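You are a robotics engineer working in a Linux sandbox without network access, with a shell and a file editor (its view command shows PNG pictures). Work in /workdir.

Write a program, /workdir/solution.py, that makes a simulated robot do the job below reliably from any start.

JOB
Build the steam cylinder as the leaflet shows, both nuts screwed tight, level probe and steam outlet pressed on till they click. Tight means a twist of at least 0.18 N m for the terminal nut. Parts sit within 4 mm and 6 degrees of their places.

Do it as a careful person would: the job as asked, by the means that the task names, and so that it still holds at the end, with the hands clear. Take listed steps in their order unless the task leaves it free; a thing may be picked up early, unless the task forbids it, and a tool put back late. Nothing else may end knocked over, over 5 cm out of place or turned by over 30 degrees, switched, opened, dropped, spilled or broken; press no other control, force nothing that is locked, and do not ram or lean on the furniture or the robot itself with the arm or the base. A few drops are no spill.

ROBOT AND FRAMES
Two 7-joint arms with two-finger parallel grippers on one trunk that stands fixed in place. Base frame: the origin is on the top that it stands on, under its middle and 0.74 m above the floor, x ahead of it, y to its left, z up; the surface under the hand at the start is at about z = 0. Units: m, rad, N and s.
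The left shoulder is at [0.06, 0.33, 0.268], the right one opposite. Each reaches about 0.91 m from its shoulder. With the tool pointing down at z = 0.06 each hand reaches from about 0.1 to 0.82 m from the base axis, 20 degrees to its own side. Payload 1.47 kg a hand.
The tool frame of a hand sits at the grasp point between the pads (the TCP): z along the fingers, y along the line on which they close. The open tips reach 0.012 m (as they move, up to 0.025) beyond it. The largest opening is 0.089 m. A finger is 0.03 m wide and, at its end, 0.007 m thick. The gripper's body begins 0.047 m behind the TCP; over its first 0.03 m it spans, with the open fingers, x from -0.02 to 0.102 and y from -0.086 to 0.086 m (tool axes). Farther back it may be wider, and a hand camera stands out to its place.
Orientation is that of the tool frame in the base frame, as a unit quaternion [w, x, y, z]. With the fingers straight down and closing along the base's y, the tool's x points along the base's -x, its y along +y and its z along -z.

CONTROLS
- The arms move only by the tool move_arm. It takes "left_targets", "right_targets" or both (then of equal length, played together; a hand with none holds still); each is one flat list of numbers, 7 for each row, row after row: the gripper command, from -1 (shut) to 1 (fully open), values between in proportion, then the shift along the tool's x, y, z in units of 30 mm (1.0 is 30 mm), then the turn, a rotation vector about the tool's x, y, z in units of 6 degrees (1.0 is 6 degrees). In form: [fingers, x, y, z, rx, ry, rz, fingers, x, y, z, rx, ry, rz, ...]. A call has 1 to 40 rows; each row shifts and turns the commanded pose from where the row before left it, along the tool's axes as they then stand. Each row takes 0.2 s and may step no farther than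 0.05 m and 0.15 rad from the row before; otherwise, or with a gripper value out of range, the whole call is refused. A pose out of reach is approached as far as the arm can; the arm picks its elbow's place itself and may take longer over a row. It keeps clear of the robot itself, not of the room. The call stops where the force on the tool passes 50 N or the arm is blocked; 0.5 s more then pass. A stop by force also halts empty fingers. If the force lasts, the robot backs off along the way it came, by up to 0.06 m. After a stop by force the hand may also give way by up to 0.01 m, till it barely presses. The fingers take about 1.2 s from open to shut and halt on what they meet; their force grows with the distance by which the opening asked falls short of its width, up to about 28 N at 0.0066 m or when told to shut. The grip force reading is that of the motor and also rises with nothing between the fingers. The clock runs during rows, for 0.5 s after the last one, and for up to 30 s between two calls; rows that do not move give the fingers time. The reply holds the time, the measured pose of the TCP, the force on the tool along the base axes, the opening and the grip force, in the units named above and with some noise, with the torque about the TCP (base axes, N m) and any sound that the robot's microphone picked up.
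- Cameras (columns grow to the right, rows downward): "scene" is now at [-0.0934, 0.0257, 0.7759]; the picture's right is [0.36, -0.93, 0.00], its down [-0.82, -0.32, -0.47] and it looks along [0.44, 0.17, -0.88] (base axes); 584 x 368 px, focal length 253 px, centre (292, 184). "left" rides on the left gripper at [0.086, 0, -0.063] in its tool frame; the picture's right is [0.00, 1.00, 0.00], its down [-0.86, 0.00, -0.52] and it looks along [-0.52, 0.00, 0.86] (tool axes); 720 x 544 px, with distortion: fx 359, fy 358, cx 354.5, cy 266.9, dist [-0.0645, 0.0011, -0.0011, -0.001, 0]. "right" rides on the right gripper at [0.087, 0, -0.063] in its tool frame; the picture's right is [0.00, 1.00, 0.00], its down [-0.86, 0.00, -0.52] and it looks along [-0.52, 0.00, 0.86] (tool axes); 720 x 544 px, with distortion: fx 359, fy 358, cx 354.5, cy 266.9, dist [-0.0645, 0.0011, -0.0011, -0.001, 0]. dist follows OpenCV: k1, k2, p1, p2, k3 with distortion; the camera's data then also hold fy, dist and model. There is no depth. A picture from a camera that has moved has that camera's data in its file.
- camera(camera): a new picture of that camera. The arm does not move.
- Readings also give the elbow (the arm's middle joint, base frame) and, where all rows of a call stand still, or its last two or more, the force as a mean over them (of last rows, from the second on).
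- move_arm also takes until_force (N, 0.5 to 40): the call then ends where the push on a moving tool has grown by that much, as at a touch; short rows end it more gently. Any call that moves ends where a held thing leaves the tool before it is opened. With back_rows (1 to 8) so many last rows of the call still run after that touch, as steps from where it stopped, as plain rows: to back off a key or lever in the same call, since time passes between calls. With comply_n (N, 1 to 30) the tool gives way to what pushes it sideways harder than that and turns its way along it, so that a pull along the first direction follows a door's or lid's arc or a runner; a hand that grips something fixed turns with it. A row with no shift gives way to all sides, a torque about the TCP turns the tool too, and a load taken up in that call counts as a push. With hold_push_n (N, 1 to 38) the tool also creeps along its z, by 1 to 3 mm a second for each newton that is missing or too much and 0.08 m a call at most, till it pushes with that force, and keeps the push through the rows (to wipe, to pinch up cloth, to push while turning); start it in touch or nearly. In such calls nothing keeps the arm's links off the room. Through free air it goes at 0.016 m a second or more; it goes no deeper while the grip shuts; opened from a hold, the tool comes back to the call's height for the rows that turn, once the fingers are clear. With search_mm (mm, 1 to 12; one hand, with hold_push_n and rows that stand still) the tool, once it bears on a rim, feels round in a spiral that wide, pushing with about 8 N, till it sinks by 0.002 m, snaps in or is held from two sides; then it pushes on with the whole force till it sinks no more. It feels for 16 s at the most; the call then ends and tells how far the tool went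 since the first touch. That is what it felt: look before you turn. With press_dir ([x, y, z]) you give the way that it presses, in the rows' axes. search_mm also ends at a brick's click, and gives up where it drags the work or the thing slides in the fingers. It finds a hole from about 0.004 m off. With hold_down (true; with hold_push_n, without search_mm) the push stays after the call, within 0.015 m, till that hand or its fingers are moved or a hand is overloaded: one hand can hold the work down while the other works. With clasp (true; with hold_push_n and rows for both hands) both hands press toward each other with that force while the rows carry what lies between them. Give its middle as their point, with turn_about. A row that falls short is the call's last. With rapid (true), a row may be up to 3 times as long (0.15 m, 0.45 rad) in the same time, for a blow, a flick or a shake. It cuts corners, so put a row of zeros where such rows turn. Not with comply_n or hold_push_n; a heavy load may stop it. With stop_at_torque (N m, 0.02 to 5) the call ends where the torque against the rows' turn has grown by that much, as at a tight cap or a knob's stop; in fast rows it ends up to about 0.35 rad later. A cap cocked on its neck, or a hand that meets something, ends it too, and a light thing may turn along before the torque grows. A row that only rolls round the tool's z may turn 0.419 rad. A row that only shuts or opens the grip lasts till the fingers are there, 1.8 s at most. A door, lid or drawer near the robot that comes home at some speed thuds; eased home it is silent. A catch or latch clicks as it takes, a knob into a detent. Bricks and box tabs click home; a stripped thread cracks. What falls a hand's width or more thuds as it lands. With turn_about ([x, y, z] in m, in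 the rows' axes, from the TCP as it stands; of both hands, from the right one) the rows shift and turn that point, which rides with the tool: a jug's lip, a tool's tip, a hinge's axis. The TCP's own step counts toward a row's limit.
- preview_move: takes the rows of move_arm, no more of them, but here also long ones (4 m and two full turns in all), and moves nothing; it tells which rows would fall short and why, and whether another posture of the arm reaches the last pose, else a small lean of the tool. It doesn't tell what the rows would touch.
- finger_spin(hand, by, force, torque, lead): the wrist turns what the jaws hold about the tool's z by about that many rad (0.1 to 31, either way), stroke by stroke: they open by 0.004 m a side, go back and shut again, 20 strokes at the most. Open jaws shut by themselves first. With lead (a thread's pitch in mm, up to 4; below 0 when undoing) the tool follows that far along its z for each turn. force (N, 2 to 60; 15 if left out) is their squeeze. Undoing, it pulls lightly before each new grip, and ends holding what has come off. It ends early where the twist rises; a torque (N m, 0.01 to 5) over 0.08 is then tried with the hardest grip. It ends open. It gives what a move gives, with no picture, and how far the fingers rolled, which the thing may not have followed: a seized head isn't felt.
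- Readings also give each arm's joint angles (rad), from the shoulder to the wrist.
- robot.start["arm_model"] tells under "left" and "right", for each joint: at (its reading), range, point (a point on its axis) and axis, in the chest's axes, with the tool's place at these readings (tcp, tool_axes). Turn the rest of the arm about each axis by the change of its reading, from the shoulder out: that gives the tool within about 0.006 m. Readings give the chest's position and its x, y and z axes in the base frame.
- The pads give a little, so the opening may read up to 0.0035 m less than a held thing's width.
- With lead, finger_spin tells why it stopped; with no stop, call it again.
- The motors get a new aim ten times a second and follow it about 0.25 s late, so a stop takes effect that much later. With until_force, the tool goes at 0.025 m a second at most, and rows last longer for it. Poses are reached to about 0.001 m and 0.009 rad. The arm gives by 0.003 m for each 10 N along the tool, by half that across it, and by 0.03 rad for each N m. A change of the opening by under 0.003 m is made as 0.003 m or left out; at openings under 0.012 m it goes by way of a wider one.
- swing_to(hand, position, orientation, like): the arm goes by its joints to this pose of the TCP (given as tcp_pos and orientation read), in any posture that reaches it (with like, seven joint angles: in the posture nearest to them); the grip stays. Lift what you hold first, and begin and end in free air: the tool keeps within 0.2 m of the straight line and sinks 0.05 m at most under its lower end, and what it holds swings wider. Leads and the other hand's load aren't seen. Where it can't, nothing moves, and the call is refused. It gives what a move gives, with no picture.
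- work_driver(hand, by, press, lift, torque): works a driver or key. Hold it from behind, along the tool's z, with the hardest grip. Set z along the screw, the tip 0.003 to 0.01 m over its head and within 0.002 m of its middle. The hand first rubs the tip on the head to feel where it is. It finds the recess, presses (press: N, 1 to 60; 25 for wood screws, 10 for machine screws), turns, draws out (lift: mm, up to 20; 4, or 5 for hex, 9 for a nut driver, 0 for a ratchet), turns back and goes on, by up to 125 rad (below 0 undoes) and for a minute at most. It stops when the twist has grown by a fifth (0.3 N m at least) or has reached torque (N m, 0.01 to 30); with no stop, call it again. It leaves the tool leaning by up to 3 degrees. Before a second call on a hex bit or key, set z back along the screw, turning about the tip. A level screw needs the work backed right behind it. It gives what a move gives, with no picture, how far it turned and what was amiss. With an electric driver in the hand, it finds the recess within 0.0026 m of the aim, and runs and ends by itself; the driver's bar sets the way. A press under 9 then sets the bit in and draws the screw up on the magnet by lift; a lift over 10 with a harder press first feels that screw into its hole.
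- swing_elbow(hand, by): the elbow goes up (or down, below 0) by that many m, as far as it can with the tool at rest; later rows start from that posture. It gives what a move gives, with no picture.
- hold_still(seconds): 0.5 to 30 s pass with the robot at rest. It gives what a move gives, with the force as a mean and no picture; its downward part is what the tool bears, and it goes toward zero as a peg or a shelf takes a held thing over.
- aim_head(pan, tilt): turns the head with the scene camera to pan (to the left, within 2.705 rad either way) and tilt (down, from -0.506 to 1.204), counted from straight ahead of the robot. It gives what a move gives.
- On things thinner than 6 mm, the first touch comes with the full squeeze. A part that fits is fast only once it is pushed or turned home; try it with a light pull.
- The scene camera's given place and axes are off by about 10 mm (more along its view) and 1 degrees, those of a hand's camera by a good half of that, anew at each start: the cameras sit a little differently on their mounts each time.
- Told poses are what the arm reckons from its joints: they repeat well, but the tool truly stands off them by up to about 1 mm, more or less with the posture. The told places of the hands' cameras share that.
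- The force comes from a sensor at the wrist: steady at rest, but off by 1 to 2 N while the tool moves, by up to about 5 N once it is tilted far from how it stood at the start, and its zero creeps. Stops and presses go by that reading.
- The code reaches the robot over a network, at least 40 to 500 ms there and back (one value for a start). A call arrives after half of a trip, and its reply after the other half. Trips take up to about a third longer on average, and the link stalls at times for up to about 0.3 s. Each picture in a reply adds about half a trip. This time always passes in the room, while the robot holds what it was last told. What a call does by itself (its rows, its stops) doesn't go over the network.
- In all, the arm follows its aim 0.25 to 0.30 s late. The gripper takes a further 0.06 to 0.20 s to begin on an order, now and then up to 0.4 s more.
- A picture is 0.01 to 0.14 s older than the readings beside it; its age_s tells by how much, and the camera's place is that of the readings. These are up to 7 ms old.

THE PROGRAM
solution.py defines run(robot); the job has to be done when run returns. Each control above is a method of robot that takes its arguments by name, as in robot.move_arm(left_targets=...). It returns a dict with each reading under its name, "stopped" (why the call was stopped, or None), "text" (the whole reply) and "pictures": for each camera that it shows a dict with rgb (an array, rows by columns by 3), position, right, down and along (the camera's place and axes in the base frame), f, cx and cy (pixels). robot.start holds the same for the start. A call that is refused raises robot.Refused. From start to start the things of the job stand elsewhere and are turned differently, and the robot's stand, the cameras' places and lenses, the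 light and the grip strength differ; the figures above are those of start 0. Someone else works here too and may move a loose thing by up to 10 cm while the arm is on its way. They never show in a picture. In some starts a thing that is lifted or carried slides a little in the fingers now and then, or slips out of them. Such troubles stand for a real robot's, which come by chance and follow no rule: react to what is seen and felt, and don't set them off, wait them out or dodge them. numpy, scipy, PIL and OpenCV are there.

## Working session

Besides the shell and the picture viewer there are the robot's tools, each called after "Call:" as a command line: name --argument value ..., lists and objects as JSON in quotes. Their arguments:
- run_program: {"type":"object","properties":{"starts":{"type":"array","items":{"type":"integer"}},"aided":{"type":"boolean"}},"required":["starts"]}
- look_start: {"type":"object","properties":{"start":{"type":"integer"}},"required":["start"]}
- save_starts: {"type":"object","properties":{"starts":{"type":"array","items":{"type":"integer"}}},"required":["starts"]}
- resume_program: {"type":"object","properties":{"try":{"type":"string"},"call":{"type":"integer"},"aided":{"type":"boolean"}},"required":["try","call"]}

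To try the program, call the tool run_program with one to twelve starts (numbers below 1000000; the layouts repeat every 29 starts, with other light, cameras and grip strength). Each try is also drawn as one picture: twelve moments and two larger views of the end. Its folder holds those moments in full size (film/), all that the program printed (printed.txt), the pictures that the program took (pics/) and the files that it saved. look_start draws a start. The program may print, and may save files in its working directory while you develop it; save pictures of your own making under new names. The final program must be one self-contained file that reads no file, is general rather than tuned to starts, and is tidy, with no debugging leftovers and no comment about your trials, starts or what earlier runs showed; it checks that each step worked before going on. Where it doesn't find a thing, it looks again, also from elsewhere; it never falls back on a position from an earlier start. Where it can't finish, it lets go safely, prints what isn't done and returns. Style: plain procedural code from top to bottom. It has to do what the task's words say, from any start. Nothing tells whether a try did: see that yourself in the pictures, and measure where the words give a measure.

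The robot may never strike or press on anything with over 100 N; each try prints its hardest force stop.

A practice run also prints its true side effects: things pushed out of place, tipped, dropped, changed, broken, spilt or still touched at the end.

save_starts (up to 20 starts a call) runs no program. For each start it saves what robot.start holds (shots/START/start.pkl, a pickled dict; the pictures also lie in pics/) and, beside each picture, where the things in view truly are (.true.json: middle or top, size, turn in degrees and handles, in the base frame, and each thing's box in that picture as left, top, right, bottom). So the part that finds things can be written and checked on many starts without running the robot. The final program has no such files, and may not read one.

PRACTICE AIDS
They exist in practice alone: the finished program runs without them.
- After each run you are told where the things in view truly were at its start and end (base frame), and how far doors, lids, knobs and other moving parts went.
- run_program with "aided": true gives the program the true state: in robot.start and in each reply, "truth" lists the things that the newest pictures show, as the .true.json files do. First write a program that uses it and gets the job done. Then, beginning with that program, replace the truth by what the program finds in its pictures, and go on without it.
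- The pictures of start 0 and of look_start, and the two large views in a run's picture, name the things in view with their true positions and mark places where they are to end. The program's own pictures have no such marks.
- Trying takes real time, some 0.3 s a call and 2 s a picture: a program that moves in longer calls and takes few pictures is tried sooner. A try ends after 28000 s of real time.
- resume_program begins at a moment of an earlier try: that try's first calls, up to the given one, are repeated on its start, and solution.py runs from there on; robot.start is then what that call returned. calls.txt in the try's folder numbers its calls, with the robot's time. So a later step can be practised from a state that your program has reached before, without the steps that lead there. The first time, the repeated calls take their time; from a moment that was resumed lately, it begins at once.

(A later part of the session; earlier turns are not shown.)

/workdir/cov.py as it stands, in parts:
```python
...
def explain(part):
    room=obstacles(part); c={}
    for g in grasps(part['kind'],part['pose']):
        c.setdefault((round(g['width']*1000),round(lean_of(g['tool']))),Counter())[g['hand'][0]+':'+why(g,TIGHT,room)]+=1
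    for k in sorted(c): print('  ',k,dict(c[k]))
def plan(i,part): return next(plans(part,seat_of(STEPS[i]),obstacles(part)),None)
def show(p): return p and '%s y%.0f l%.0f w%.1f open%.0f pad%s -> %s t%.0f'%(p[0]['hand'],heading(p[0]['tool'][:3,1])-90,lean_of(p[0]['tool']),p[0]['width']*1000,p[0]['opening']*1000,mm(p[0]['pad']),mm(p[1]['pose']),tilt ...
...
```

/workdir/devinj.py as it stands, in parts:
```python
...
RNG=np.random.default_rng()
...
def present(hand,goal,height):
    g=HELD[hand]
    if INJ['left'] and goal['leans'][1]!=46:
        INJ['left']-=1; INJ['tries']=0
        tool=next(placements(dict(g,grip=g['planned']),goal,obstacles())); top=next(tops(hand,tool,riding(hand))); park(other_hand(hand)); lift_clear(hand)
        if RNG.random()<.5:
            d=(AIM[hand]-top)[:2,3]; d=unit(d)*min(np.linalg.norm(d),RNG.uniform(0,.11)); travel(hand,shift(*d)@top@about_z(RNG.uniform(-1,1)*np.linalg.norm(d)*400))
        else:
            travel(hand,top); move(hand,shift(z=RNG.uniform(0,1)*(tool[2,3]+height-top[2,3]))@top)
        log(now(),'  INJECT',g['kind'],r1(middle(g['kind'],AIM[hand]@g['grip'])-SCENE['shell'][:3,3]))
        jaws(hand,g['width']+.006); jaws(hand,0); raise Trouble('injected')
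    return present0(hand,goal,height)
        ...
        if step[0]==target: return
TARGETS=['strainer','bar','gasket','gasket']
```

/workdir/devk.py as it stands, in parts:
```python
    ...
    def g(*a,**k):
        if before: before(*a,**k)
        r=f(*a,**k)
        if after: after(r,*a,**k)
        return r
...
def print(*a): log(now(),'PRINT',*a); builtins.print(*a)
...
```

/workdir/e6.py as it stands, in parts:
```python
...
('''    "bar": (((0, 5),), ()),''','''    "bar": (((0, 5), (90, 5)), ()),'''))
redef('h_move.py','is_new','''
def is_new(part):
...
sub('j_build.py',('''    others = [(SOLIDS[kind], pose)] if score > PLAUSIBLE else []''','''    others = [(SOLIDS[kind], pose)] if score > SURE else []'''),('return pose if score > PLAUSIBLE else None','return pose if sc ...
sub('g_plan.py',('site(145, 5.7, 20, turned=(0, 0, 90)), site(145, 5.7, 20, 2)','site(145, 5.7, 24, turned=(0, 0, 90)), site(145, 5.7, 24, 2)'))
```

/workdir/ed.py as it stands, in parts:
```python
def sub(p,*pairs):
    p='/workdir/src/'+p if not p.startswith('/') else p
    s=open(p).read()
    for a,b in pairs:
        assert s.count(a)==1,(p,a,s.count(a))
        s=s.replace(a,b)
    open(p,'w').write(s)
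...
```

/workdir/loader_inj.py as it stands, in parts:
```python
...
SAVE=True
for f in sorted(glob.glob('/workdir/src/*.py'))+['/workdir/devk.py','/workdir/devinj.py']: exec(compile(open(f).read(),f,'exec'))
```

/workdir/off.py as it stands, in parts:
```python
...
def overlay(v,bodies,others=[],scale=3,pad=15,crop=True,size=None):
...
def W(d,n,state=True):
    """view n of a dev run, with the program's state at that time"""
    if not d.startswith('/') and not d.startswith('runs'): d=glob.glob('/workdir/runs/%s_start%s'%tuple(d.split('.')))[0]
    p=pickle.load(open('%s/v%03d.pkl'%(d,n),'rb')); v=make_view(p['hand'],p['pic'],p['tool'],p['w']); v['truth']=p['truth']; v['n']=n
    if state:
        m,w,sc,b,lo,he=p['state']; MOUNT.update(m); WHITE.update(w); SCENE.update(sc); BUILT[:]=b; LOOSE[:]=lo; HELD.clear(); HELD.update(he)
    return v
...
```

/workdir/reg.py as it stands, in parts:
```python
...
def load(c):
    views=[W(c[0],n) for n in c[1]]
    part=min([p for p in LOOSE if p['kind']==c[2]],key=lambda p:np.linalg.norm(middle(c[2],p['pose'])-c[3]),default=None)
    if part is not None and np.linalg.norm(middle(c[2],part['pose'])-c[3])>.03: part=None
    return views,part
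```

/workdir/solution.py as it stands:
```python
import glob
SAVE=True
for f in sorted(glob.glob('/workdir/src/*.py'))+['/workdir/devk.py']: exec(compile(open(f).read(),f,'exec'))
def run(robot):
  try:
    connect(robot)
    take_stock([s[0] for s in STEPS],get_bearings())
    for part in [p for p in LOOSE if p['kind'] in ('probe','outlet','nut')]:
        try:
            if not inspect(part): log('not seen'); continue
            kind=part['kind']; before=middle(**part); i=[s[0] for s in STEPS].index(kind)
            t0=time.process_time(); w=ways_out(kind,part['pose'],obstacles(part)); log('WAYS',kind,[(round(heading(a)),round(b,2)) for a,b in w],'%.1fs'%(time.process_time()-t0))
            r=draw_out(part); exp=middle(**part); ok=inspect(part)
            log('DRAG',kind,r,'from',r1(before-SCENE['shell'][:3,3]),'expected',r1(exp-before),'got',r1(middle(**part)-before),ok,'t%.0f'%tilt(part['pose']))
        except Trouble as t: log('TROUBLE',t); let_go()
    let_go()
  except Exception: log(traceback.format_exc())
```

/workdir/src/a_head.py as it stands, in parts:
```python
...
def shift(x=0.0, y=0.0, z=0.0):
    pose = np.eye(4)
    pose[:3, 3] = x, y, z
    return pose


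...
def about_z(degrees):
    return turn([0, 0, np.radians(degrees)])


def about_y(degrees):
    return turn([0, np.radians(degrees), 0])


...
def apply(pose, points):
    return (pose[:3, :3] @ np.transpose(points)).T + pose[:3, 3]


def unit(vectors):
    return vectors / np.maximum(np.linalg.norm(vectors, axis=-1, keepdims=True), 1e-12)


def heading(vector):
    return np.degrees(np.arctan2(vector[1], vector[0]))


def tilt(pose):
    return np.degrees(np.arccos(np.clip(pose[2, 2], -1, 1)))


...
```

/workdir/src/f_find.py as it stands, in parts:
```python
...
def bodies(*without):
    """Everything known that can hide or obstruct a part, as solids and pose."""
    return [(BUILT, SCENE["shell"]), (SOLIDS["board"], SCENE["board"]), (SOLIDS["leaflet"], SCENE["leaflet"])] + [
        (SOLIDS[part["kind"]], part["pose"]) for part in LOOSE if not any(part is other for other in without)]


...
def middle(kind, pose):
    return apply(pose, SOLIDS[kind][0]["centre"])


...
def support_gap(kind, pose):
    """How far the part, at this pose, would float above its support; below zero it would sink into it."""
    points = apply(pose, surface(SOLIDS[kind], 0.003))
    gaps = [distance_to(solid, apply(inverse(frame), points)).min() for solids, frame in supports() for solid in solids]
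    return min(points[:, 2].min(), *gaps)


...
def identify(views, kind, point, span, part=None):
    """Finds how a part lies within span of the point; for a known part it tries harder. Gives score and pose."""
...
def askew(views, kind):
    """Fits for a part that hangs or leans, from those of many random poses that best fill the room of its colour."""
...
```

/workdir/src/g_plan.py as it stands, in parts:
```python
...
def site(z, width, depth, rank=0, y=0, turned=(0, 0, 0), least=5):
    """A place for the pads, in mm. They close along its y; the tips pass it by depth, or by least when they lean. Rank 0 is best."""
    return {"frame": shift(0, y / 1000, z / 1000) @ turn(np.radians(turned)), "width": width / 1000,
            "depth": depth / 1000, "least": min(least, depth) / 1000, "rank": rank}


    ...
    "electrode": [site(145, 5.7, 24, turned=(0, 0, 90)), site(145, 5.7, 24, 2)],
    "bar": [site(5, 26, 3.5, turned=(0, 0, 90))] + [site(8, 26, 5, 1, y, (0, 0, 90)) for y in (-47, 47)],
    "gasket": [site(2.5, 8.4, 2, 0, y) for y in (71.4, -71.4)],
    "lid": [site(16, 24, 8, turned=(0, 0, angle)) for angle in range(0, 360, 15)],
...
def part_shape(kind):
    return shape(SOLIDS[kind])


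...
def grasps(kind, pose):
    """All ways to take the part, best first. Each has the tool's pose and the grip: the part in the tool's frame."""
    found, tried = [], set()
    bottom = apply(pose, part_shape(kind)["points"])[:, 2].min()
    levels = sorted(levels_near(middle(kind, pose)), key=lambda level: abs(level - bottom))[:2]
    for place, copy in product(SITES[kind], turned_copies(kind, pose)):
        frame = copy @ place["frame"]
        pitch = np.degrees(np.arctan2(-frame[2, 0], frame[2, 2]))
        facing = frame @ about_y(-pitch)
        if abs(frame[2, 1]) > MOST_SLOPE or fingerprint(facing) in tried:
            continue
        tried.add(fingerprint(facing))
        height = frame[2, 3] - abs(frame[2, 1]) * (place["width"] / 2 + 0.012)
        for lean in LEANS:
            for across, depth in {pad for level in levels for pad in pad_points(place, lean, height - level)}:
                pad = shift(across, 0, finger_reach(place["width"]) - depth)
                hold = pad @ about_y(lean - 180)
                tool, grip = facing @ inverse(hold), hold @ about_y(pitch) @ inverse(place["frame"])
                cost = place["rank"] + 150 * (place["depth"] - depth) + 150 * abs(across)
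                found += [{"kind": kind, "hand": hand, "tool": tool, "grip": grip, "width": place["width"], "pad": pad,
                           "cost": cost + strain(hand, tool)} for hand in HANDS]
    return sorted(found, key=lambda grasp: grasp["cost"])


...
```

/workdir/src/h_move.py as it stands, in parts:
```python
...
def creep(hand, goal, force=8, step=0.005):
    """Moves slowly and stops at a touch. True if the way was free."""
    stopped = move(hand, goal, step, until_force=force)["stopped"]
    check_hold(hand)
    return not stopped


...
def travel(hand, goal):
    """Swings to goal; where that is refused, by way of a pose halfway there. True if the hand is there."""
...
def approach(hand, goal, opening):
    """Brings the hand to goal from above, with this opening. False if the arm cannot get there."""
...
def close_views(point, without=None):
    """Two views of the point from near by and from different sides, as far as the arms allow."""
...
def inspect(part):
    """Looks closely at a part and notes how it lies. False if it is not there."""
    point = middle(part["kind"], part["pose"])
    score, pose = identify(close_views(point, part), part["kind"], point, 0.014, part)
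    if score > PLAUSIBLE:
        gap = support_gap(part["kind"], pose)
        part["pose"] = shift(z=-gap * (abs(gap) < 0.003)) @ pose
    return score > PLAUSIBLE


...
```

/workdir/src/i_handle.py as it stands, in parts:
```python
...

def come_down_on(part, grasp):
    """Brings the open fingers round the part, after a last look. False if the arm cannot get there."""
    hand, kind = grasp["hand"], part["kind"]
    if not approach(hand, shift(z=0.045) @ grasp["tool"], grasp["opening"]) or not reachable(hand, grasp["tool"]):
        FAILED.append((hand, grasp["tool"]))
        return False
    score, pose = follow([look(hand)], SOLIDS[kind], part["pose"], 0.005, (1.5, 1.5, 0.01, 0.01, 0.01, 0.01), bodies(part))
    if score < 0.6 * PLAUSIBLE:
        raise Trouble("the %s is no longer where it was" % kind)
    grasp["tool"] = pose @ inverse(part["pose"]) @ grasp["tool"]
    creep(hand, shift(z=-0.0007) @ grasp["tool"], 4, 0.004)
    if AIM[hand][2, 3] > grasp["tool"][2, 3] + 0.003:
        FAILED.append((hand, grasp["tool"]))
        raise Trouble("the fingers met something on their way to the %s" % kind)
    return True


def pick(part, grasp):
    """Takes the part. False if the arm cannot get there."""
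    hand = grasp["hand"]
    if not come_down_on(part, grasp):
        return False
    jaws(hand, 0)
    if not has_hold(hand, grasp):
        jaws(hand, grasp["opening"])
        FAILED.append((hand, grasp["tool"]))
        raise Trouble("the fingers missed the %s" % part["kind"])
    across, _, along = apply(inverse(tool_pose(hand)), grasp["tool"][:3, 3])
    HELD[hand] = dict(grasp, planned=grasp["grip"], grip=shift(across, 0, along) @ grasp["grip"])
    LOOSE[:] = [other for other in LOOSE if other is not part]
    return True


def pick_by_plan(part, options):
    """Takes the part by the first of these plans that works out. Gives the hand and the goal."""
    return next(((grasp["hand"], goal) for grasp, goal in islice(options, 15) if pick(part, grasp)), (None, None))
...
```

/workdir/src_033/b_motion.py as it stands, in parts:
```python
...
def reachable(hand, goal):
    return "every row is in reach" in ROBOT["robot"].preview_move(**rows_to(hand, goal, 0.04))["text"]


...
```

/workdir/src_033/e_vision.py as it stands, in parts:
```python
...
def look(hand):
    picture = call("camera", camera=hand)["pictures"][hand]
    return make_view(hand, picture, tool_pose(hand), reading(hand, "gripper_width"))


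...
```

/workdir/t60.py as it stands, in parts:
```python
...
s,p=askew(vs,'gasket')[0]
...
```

View /workdir/o.png

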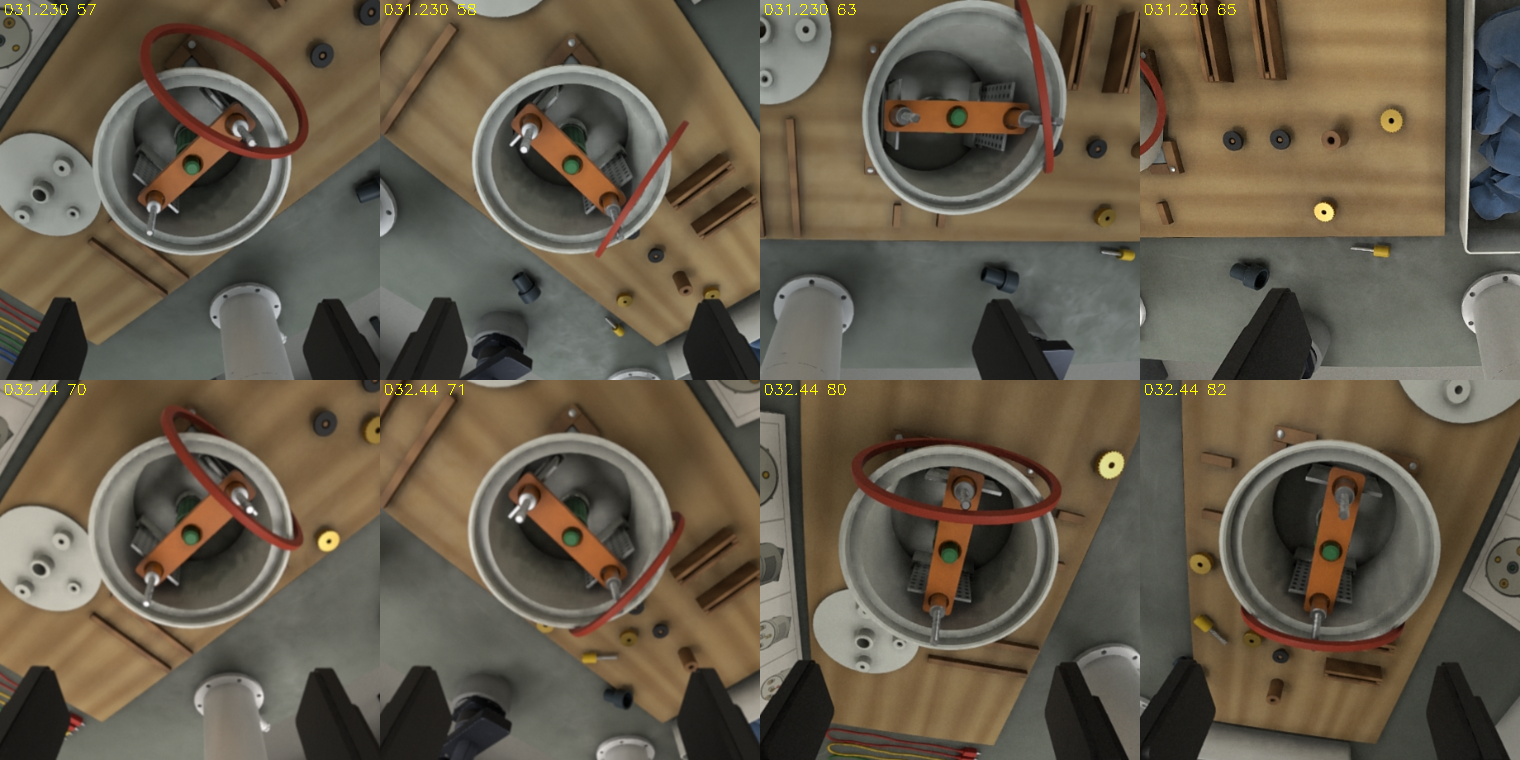

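```bash
cd /workdir && cat t60.py; cat > t69.py <<'EOF'
from cov import *
for d,ns in (('031.230',[57,58,59,60,61,62,63,64]),('032.44',[76,77,78,79,80,81,82,83])):
    vs=[W(d,n) for n in ns]; SCENE['leaflet']=SCENE['board']@shift(0.188, 0.22, 0.005) @ about_y(30); LOOSE[:]=[p for p in LOOSE if p['kind']!='gasket']
    s,pose=askew(vs,'gasket')[0]; part={'kind':'gasket','pose':pose}; print(d,round(s,2),(middle(**part)-SCENE['shell'][:3,3])*1000,tilt(pose),heading(pose[:3,2]))
    pickle.dump((dict(SCENE),list(BUILT),list(LOOSE),pose),open('hang_%s.pkl'%d,'wb'))
    LOOSE.append(part); print(show(plan(4,part))); explain(part)
EOF
python3 t69.py | cut -c1-250
```

```text
from t55 import *
vs=[W('031.230',n) for n in (59,60,61,62)]; lo=list(LOOSE); LOOSE.clear()
s,p=askew(vs,'gasket')[0]
W('031.230',71); part={'kind':'gasket','pose':p}; LOOSE.append(part); print([q['kind'] for q in LOOSE], support_gap('gasket',p))
explain(part); room=obstacles(part)
print([mm(inverse(SCENE['board'])@g['pose']) for g in free_spots('gasket',0,room)])
t0=time.time()
for g,goal in islice(plans(part,seat_of(STEPS[4]),room),3): print(g['hand'],mm(g['tool']),heading(g['tool'][:3,1])-90,lean_of(g['tool']),g['opening'],mm(goal['pose']),time.time()-t0)
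031.230 0.56 [ 25.44 -69.51 116.2 ] 64.89016225441087 -69.7558647237505
left y-250 l25 w8.4 open22 pad[-8.   0.  22.8] -> [ 473.2 -150.2   12. ] t0
   (8, -68) {'l:self': 24, 'r:OK': 4, 'l:OK': 4, 'r:self': 24, 'l:shell': 8, 'r:shell': 8}
   (8, -45) {'l:self': 24, 'r:OK': 10, 'l:OK': 8, 'r:self': 24, 'r:shell': 2, 'l:shell': 2, 'l:high': 2}
   (8, -30) {'l:self': 30, 'r:self': 30, 'r:OK': 6, 'l:OK': 5, 'l:post': 1}
   (8, -15) {'l:self': 30, 'r:self': 30, 'r:OK': 4, 'l:OK': 3, 'r:shell': 2, 'l:shell': 2, 'l:post': 1}
   (8, 0) {'l:self': 60, 'r:self': 60, 'l:OK': 8, 'r:OK': 8, 'l:shell': 4, 'r:shell': 4}
   (8, 15) {'l:self': 30, 'r:self': 30, 'l:OK': 4, 'r:OK': 4, 'l:shell': 2, 'r:shell': 2}
   (8, 25) {'l:self': 30, 'r:self': 30, 'l:OK': 4, 'r:OK': 4, 'l:surr': 1, 'l:shell': 1, 'r:surr': 1, 'r:shell': 1}
   (8, 33) {'l:self': 30, 'r:self': 30, 'l:OK': 6, 'r:OK': 6}
032.44 0.52 [  6.74 -61.37 115.51] 78.82979092595235 -84.13992933473028
left y-264 l33 w8.4 open13 pad[-8.   0.  22.8] -> [ 476.9 -198.2   12. ] t0
   (8, -68) {'r:surr': 2, 'l:self': 24, 'l:surr': 2, 'r:self': 24, 'l:shell': 8, 'r:shell': 8, 'r:post': 1, 'l:OK': 2, 'r:OK': 1}
   (8, -45) {'r:self': 24, 'l:self': 24, 'r:OK': 4, 'l:shell': 8, 'l:OK': 3, 'r:shell': 8, 'l:post': 1}
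   (8, -30) {'r:self': 30, 'l:self': 30, 'r:surr': 2, 'l:surr': 2, 'r:post': 1, 'r:shell': 2, 'l:shell': 2, 'l:post': 1, 'l:OK': 1, 'r:OK': 1}
   (8, -15) {'l:self': 30, 'r:self': 30, 'r:shell': 4, 'l:shell': 4, 'r:OK': 1, 'l:post': 1, 'l:surr': 1, 'r:surr': 1}
   (8, 0) {'l:self': 72, 'r:self': 72}
   (8, 15) {'l:self': 30, 'r:self': 30, 'l:shell': 4, 'r:shell': 4, 'l:OK': 1, 'l:surr': 1, 'r:OK': 1, 'r:surr': 1}
   (8, 25) {'l:self': 30, 'r:self': 30, 'l:shell': 4, 'r:shell': 4, 'l:OK': 2, 'r:post': 1, 'r:OK': 1}
   (8, 33) {'l:self': 30, 'r:self': 30, 'l:OK': 3, 'l:surr': 1, 'r:OK': 2, 'r:surr': 1, 'l:shell': 2, 'r:post': 1, 'r:shell': 2}
```

```bash
cd /workdir && python3 - <<'EOF'
from ed import *
sub('h_move.py',('''    point = middle(part["kind"], part["pose"])
    score, pose = identify(close_views(point, part), part["kind"], point, 0.014, part)
''','''    point, points = middle(**part), apply(part["pose"], part_shape(part["kind"])["points"])
    views = close_views(point, part) or close_views(points[np.argmax(points[:, 2])], part)
    score, pose = identify(views, part["kind"], point, 0.014, part)
'''))
sub('i_handle.py',('''def come_down_on(part, grasp):
    """Brings the open fingers round the part, after a last look. False if the arm cannot get there."""
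    hand, kind = grasp["hand"], part["kind"]
    if not approach(hand, shift(z=0.045) @ grasp["tool"], grasp["opening"]) or not reachable(hand, grasp["tool"]):
''','''def hangs(part):
    return part["kind"] in ("bar", "gasket") and 15 < tilt(part["pose"]) < 165


def come_down_on(part, grasp):
    """Brings the open fingers round the part, after a last look. False if the arm cannot get there."""
    hand, kind = grasp["hand"], part["kind"]
    near = grasp["tool"] @ shift(z=-0.045) if hangs(part) else shift(z=0.045) @ grasp["tool"]
    if not approach(hand, near, grasp["opening"]) or not reachable(hand, grasp["tool"]):
'''),('''    LOOSE[:] = [other for other in LOOSE if other is not part]
    return True
''','''    LOOSE[:] = [other for other in LOOSE if other is not part]
    if hangs(part) and part["kind"] == "gasket":  # up off the stud, then out from under the rim
        creep(hand, shift(z=0.025) @ AIM[hand])
        creep(hand, shift(*0.025 * unit((part["pose"] - SCENE["shell"])[:2, 3])) @ AIM[hand])
    return True
'''))
EOF
grep -n -A14 'INJECT bar' runs/032_start39/log.txt | cut -c1-170 | head -16; grep -n -A10 'INJECT bar' runs/032_start33/log.txt | cut -c1-170 | tail -24
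```

```text
62: 468.6   53 #221   INJECT bar [1.5, -5.8, 264.7]
63- 471.9   53 #223 PRINT injected
64- 471.9   53 #223 STEP 3 bar
65- 482.6   53 #230   review v58,59 [355.3, 80.5, 0.3] -0.0 p[0.4, -0.3] c[0.6, 51.4] s[0.8, 51.5] c[0.1, -47.7] s[-0.2, -46.5] [[0.355, 0.08, 0.081]]
66- 482.6   53 #230   seated v58,59 0.10 None
67- 501.8   59 #240   lead 0 v60,61,62,63 0.21 bar [375.8, 80.6, 136.7] t0.0 h176 ERR [-2.2, -2.4, 6.7] true t158 y92
68- 518.1   65 #246   identify v64,65 0.63 bar [379.0, 83.2, 130.7] t21.1 h-45 ERR [1.0, 0.2, 0.7] true t158 y92
69- 518.1   69 #246 stock 9 of 9 l[440, 271] t0 g[270, 271] t0 b[379, 83] t21 o[131, -128] t101 p[216, -311] t90 w[320, -80] t0 w[320, -140] t0 n[307, -37] t0 n[279, -235
70- 518.1   77 #246 PRINT no way was found to grip the bar
71- 518.1   77 #246 STEP 3 bar
72- 544.1   78 #251   review v66,67 [355.2, 80.5, 0.4] -0.0 p[0.2, -0.2] c[-0.8, 47.5] s[0.2, 46.8] c[0.1, -47.9] s[-0.1, -46.5] [[0.355, 0.08, 0.081]]
73- 544.1   78 #251   seated v66,67 0.05 None
74- 561.1   83 #260   lead 0 v68,69,70,71 0.21 bar [375.9, 81.6, 136.5] t0.0 h176 ERR [-2.1, -1.4, 6.5] true t158 y92
75- 576.9   88 #266   identify v72,73 0.64 bar [379.1, 83.3, 130.9] t22.0 h-43 ERR [1.1, 0.3, 0.9] true t158 y92
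76- 576.9   92 #266 stock 9 of 9 l[440, 271] t0 g[270, 271] t0 b[379, 83] t22 o[131, -128] t101 p[216, -311] t90 w[320, -140] t0 w[320, -80] t0 n[307, -37] t0 n[279, -236
--
67: 531.4   58 #251   INJECT bar [-0.0, -0.1, 232.3]
68-     532.7   58 #252 move_ r  p [356.5, 229.8, 254.2] y-90 l-0 q [60, 34, 3, 66, -1, 80, -27] F [-0.4, -0.3, 0.2] w 0.0324 heard: thud
69- 534.1   58 #253 PRINT injected
70- 534.1   58 #253 STEP 3 bar
71- 549.2   59 #263   review v62,63 [356.0, 230.2, 0.1] -0.5 p[0.2, -0.1] c[-0.2, 52.7] s[0.7, 52.3] c[1.0, -49.9] s[0.3, -50.3] [[0.355, 0.23, 0.081]]
72- 549.2   59 #263   seated v62,63 0.25 None
73- 566.0   64 #273   lead 0 v64,65,66,67 0.29 bar [357.7, 232.8, 136.5] t0.0 h-0 ERR [0.7, 1.8, -3.5] true t147 y90
74- 580.8   69 #279   identify v68,69 0.41 bar [357.3, 232.3, 138.6] t11.4 h-180 ERR [0.3, 1.3, -1.4] true t147 y90
75- 580.8   74 #279 stock 9 of 9 l[442, 420] t0 g[272, 421] t0 b[357, 232] t11 o[192, -56] t101 p[278, -98] t90 w[321, 70] t0 w[320, 9] t0 n[212, 109] t0 n[156, 2] t180
76- 580.8   75 #279   grasp left y-270 l0 [362.2, 232.3, 161.8] w 0.026 open 0.0400 pad [0.0, 0.0, 24.6]
77- 598.0   75 #283   follow v70 0.26 d [-1.3, -0.2, -0.0] bar [356.1, 232.1, 137.7] t11.4 h-180 ERR [-0.9, 1.1, -2.3] true t147 y90
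--
83: 659.8   77 #312   INJECT bar [3.2, -30.2, 264.9]
84- 663.3   77 #314 PRINT injected
85- 663.3   77 #314 STEP 3 bar
86- 675.8   77 #322   review v75,76 [355.9, 230.2, 0.1] -0.5 p[-6.3, 0.2] c[-0.5, 51.1] s[-3.7, 53.1] c[0.9, -48.3] s[1.1, -48.4] [[0.355, 0.23, 0.081]]
87- 675.8   77 #322   seated v75,76 0.05 None
88- 722.5   89 #341   identify v81,82 0.63 bar [396.0, 220.1, 85.0] t66.9 h149 ERR [1.0, -0.9, 1.0] true t67 y111
89- 722.5   95 #341 stock 9 of 9 l[442, 420] t0 g[272, 421] t0 b[396, 220] t67 o[192, -56] t101 p[278, -98] t90 w[320, 70] t0 w[320, 9] t0 n[212, 109] t0 n[156, 2] t180
90- 722.5  101 #341 PRINT no way was found to grip the bar
91- 722.5  101 #341 STEP 3 bar
92- 748.4  101 #347   review v83,84 [356.0, 230.3, -0.1] -0.5 p[0.1, 0.1] c[-0.6, 52.7] s[0.3, 52.6] c[0.8, -48.4] s[0.4, -52.2] [[0.355, 0.23, 0.081]]
93- 748.4  101 #347   seated v83,84 0.05 None
```

```bash
cd /workdir && cat > t70.py <<'EOF'
from cov import *
ims=[]
for d,ns,pt in (('032.39',[64,65],(.379,.083,.131)),('032.33',[81,82],(.396,.220,.085))):
    vs=[W(d,n) for n in ns]; SCENE['leaflet']=SCENE['board']@shift(0.188, 0.22, 0.005) @ about_y(30); LOOSE[:]=[p for p in LOOSE if p['kind']!='bar']
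    fits=askew([W(d,n,0) for n in range(ns[0]-4,ns[1]+1)],'bar'); s,pose=fits[0]; part={'kind':'bar','pose':pose}; print(d,round(s,2),(middle(**part)-SCENE['shell'][:3,3])*1000,tilt(pose),pose[2,:3])
    pickle.dump((dict(SCENE),list(BUILT),list(LOOSE),pose),open('hang_%s.pkl'%d,'wb'))
    ims+=[overlay(v,[(SOLIDS['bar'],pose)],bodies(),size=380,pad=110) for v in vs]
    LOOSE.append(part); import off; G=grasps.__globals__; G['MOST_SLOPE']=.75
    print(show(plan(3,part))); explain(part)
cv2.imwrite('o.png',np.hstack([cv2.resize(i,(380,380)) for i in ims]))
EOF
python3 t70.py | cut -c1-250
```

```text
032.39 0.63 [ 23.5    2.83 129.83] 158.5260941602687 [-0.24 -0.27 -0.93]
None
   (26, 0) {'l:shell': 24, 'r:shell': 24}
032.33 0.53 [39.93 -9.64 84.22] 113.36348550572833 [-0.27 -0.88 -0.4 ]
None
   (26, -68) {'l:shell': 14, 'r:shell': 14, 'l:self': 2, 'r:self': 2}
   (26, -45) {'l:shell': 15, 'r:shell': 15, 'l:self': 3, 'r:self': 3}
   (26, -30) {'l:shell': 15, 'r:shell': 15, 'l:self': 3, 'r:self': 3}
   (26, -15) {'l:shell': 13, 'r:shell': 13, 'l:self': 5, 'r:self': 5}
   (26, 0) {'l:shell': 24, 'r:shell': 24, 'l:self': 12, 'r:self': 12}
   (26, 15) {'l:shell': 15, 'r:shell': 15, 'l:self': 3, 'r:self': 3}
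   (26, 25) {'l:shell': 15, 'r:shell': 15, 'l:self': 3, 'r:self': 3}
   (26, 33) {'l:shell': 15, 'r:shell': 15, 'l:self': 3, 'r:self': 3}
```

View /workdir/o.png

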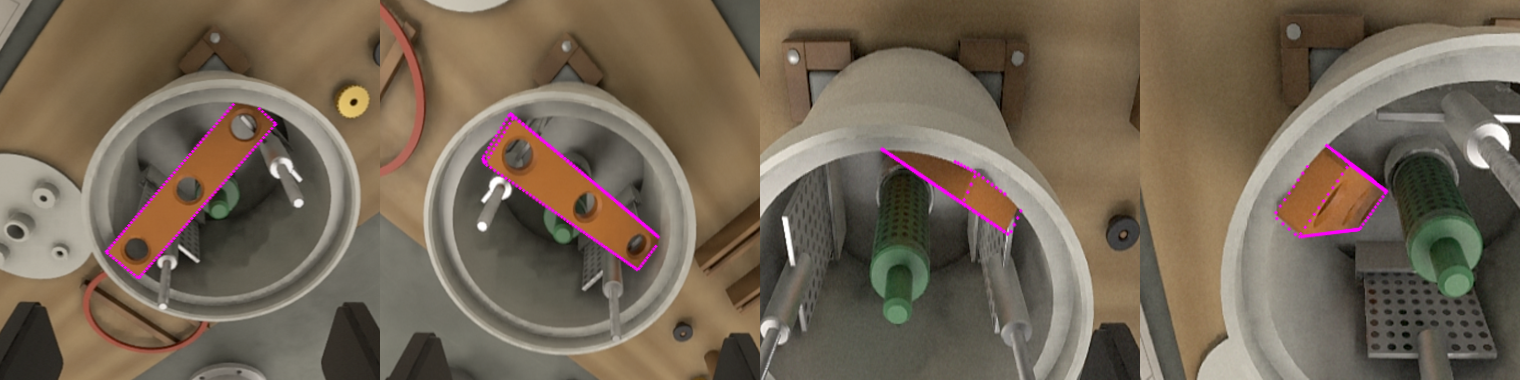

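```bash
cd /workdir && python3 - <<'EOF'
from ed import *
sub('g_plan.py',('''[site(8, 26, 5, 1, y, (0, 0, 90)) for y in (-47, 47)],''','''[site(8, 26, 5, 1, y, (0, 0, 90)) for y in (-47, 47)]
    + [site(5, 26, 3.5, 3, y, (0, 0, 90)) for y in (-25, 25)],'''))
sub('h_move.py',('''        gap = support_gap(part["kind"], pose)
''','''        if part["kind"] == "bar" and tilt(pose) > 90:  # its two faces are alike
            pose = pose @ shift(z=0.01) @ about_y(180)
        gap = support_gap(part["kind"], pose)
'''))
EOF
cat > t71.py <<'EOF'
from cov import *
for d in ('032.39','032.33'):
    sc,b,lo,pose=pickle.load(open('hang_%s.pkl'%d,'rb')); SCENE.update(sc); BUILT[:]=b; LOOSE[:]=lo
    part={'kind':'bar','pose':pose@ shift(z=0.01) @ about_y(180)}; LOOSE.append(part)
    print(show(plan(3,part))); explain(part)
for d,ns in (('031.230',[57,58]),('032.44',[70,71])):
    vs=[W(d,n) for n in ns]
    sc,b,lo,pose=pickle.load(open('hang_%s.pkl'%d,'rb')); SCENE.update(sc); BUILT[:]=b; LOOSE[:]=lo
    part={'kind':'gasket','pose':pose}; t=time.time(); s,p=identify(vs,'gasket',middle(**part),.014,part); print(s,(middle('gasket',p)-middle(**part))*1000,tilt(p),support_gap('gasket',p),time.time()-t)
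EOF
python3 t71.py | cut -c1-250
```

```text
None
   (26, -68) {'l:shell': 2, 'r:shell': 2}
   (26, -45) {'l:shell': 2, 'r:shell': 2}
   (26, -30) {'l:shell': 2, 'r:shell': 2}
   (26, -15) {'l:shell': 4, 'r:shell': 4}
   (26, 0) {'l:shell': 12, 'r:shell': 12}
   (26, 15) {'l:shell': 4, 'r:shell': 4}
   (26, 25) {'l:shell': 2, 'r:shell': 2}
   (26, 33) {'l:shell': 2, 'r:shell': 2}
None
   (26, -68) {'l:shell': 27, 'r:shell': 27, 'l:self': 3, 'r:self': 3}
   (26, -45) {'l:shell': 25, 'r:shell': 25, 'l:self': 5, 'r:self': 5}
   (26, -30) {'l:shell': 24, 'r:shell': 24, 'l:self': 6, 'r:self': 6}
   (26, -15) {'l:shell': 21, 'r:shell': 21, 'l:self': 9, 'r:self': 9}
   (26, 0) {'l:shell': 40, 'r:shell': 40, 'l:self': 20, 'r:self': 20}
   (26, 15) {'l:shell': 24, 'r:shell': 24, 'l:self': 6, 'r:self': 6}
   (26, 25) {'l:shell': 24, 'r:shell': 24, 'l:self': 6, 'r:self': 6}
   (26, 33) {'l:shell': 24, 'r:shell': 24, 'l:self': 6, 'r:self': 6}
0.6548667330058733 [ 0.13  0.02 -0.  ] 64.87453005219066 -0.0025216627199336488 1.133394718170166
0.5495168227167929 [-0.74 -0.62 -0.13] 78.72328919440844 -0.0006622664814976975 0.9339675903320312
```

```bash
cd /workdir && python3 - <<'EOF'
from ed import *
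sub('g_plan.py',('''key=lambda level: abs(level - bottom))[:2]
''','''key=lambda level: abs(level - bottom))[:2] + [0] * int(bottom > 0.03)
'''))
EOF
python3 t71.py | cut -c1-250 | head -10
```

```text
left y-264 l0 w26.0 open31 pad[ 0.   0.  23.1] -> [ 445.1 -279.6   12. ] t0
   (26, -68) {'l:shell': 26, 'r:shell': 26, 'l:self': 6, 'r:self': 6}
   (26, -45) {'l:shell': 29, 'r:shell': 29, 'l:self': 2, 'r:self': 2, 'l:OK': 1, 'r:OK': 1}
   (26, -30) {'l:shell': 30, 'r:shell': 30, 'l:OK': 2, 'r:OK': 2}
   (26, -15) {'l:shell': 30, 'r:shell': 30, 'l:OK': 2, 'r:OK': 2}
   (26, 0) {'l:shell': 48, 'l:OK': 12, 'r:shell': 48, 'r:OK': 12}
   (26, 15) {'l:shell': 30, 'r:shell': 30, 'l:OK': 2, 'r:OK': 2}
   (26, 25) {'l:shell': 28, 'r:shell': 28, 'l:self': 3, 'r:self': 3, 'l:OK': 1, 'r:OK': 1}
   (26, 33) {'l:shell': 28, 'r:shell': 28, 'l:self': 3, 'r:self': 3, 'l:OK': 1, 'r:OK': 1}
None
```

```bash
cd /workdir && python3 - <<'EOF'
s=open('devinj.py').read()
s=s.replace('''        if RNG.random()<.5:
            d=(AIM[hand]-top)[:2,3]; d=unit(d)*min(np.linalg.norm(d),RNG.uniform(0,.11)); travel(hand,shift(*d)@top@about_z(RNG.uniform(-1,1)*np.linalg.norm(d)*400))
''','''        if RNG.random()<.9:
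            d=apply(about_z(RNG.uniform(0,360)),[RNG.uniform(.03,.09) if g['kind']=='gasket' else RNG.uniform(0,.05),0,0])[:2]; travel(hand,shift(*d)@top@about_z(RNG.uniform(-1,1)*np.linalg.norm(d)*400))
''').replace("TARGETS=['strainer','bar','gasket','gasket']","TARGETS=['bar','gasket','gasket','gasket']")
open('devinj.py','w').write(s)
EOF
cat loader_inj.py; cp loader_inj.py solution.py; python3 mock.py 3 dev | tail -2
```

```text
import glob
SAVE=True
for f in sorted(glob.glob('/workdir/src/*.py'))+['/workdir/devk.py','/workdir/devinj.py']: exec(compile(open(f).read(),f,'exec'))
The steam cylinder is built.
layout 3 robot time 1169 calls 497 cpu 25
```

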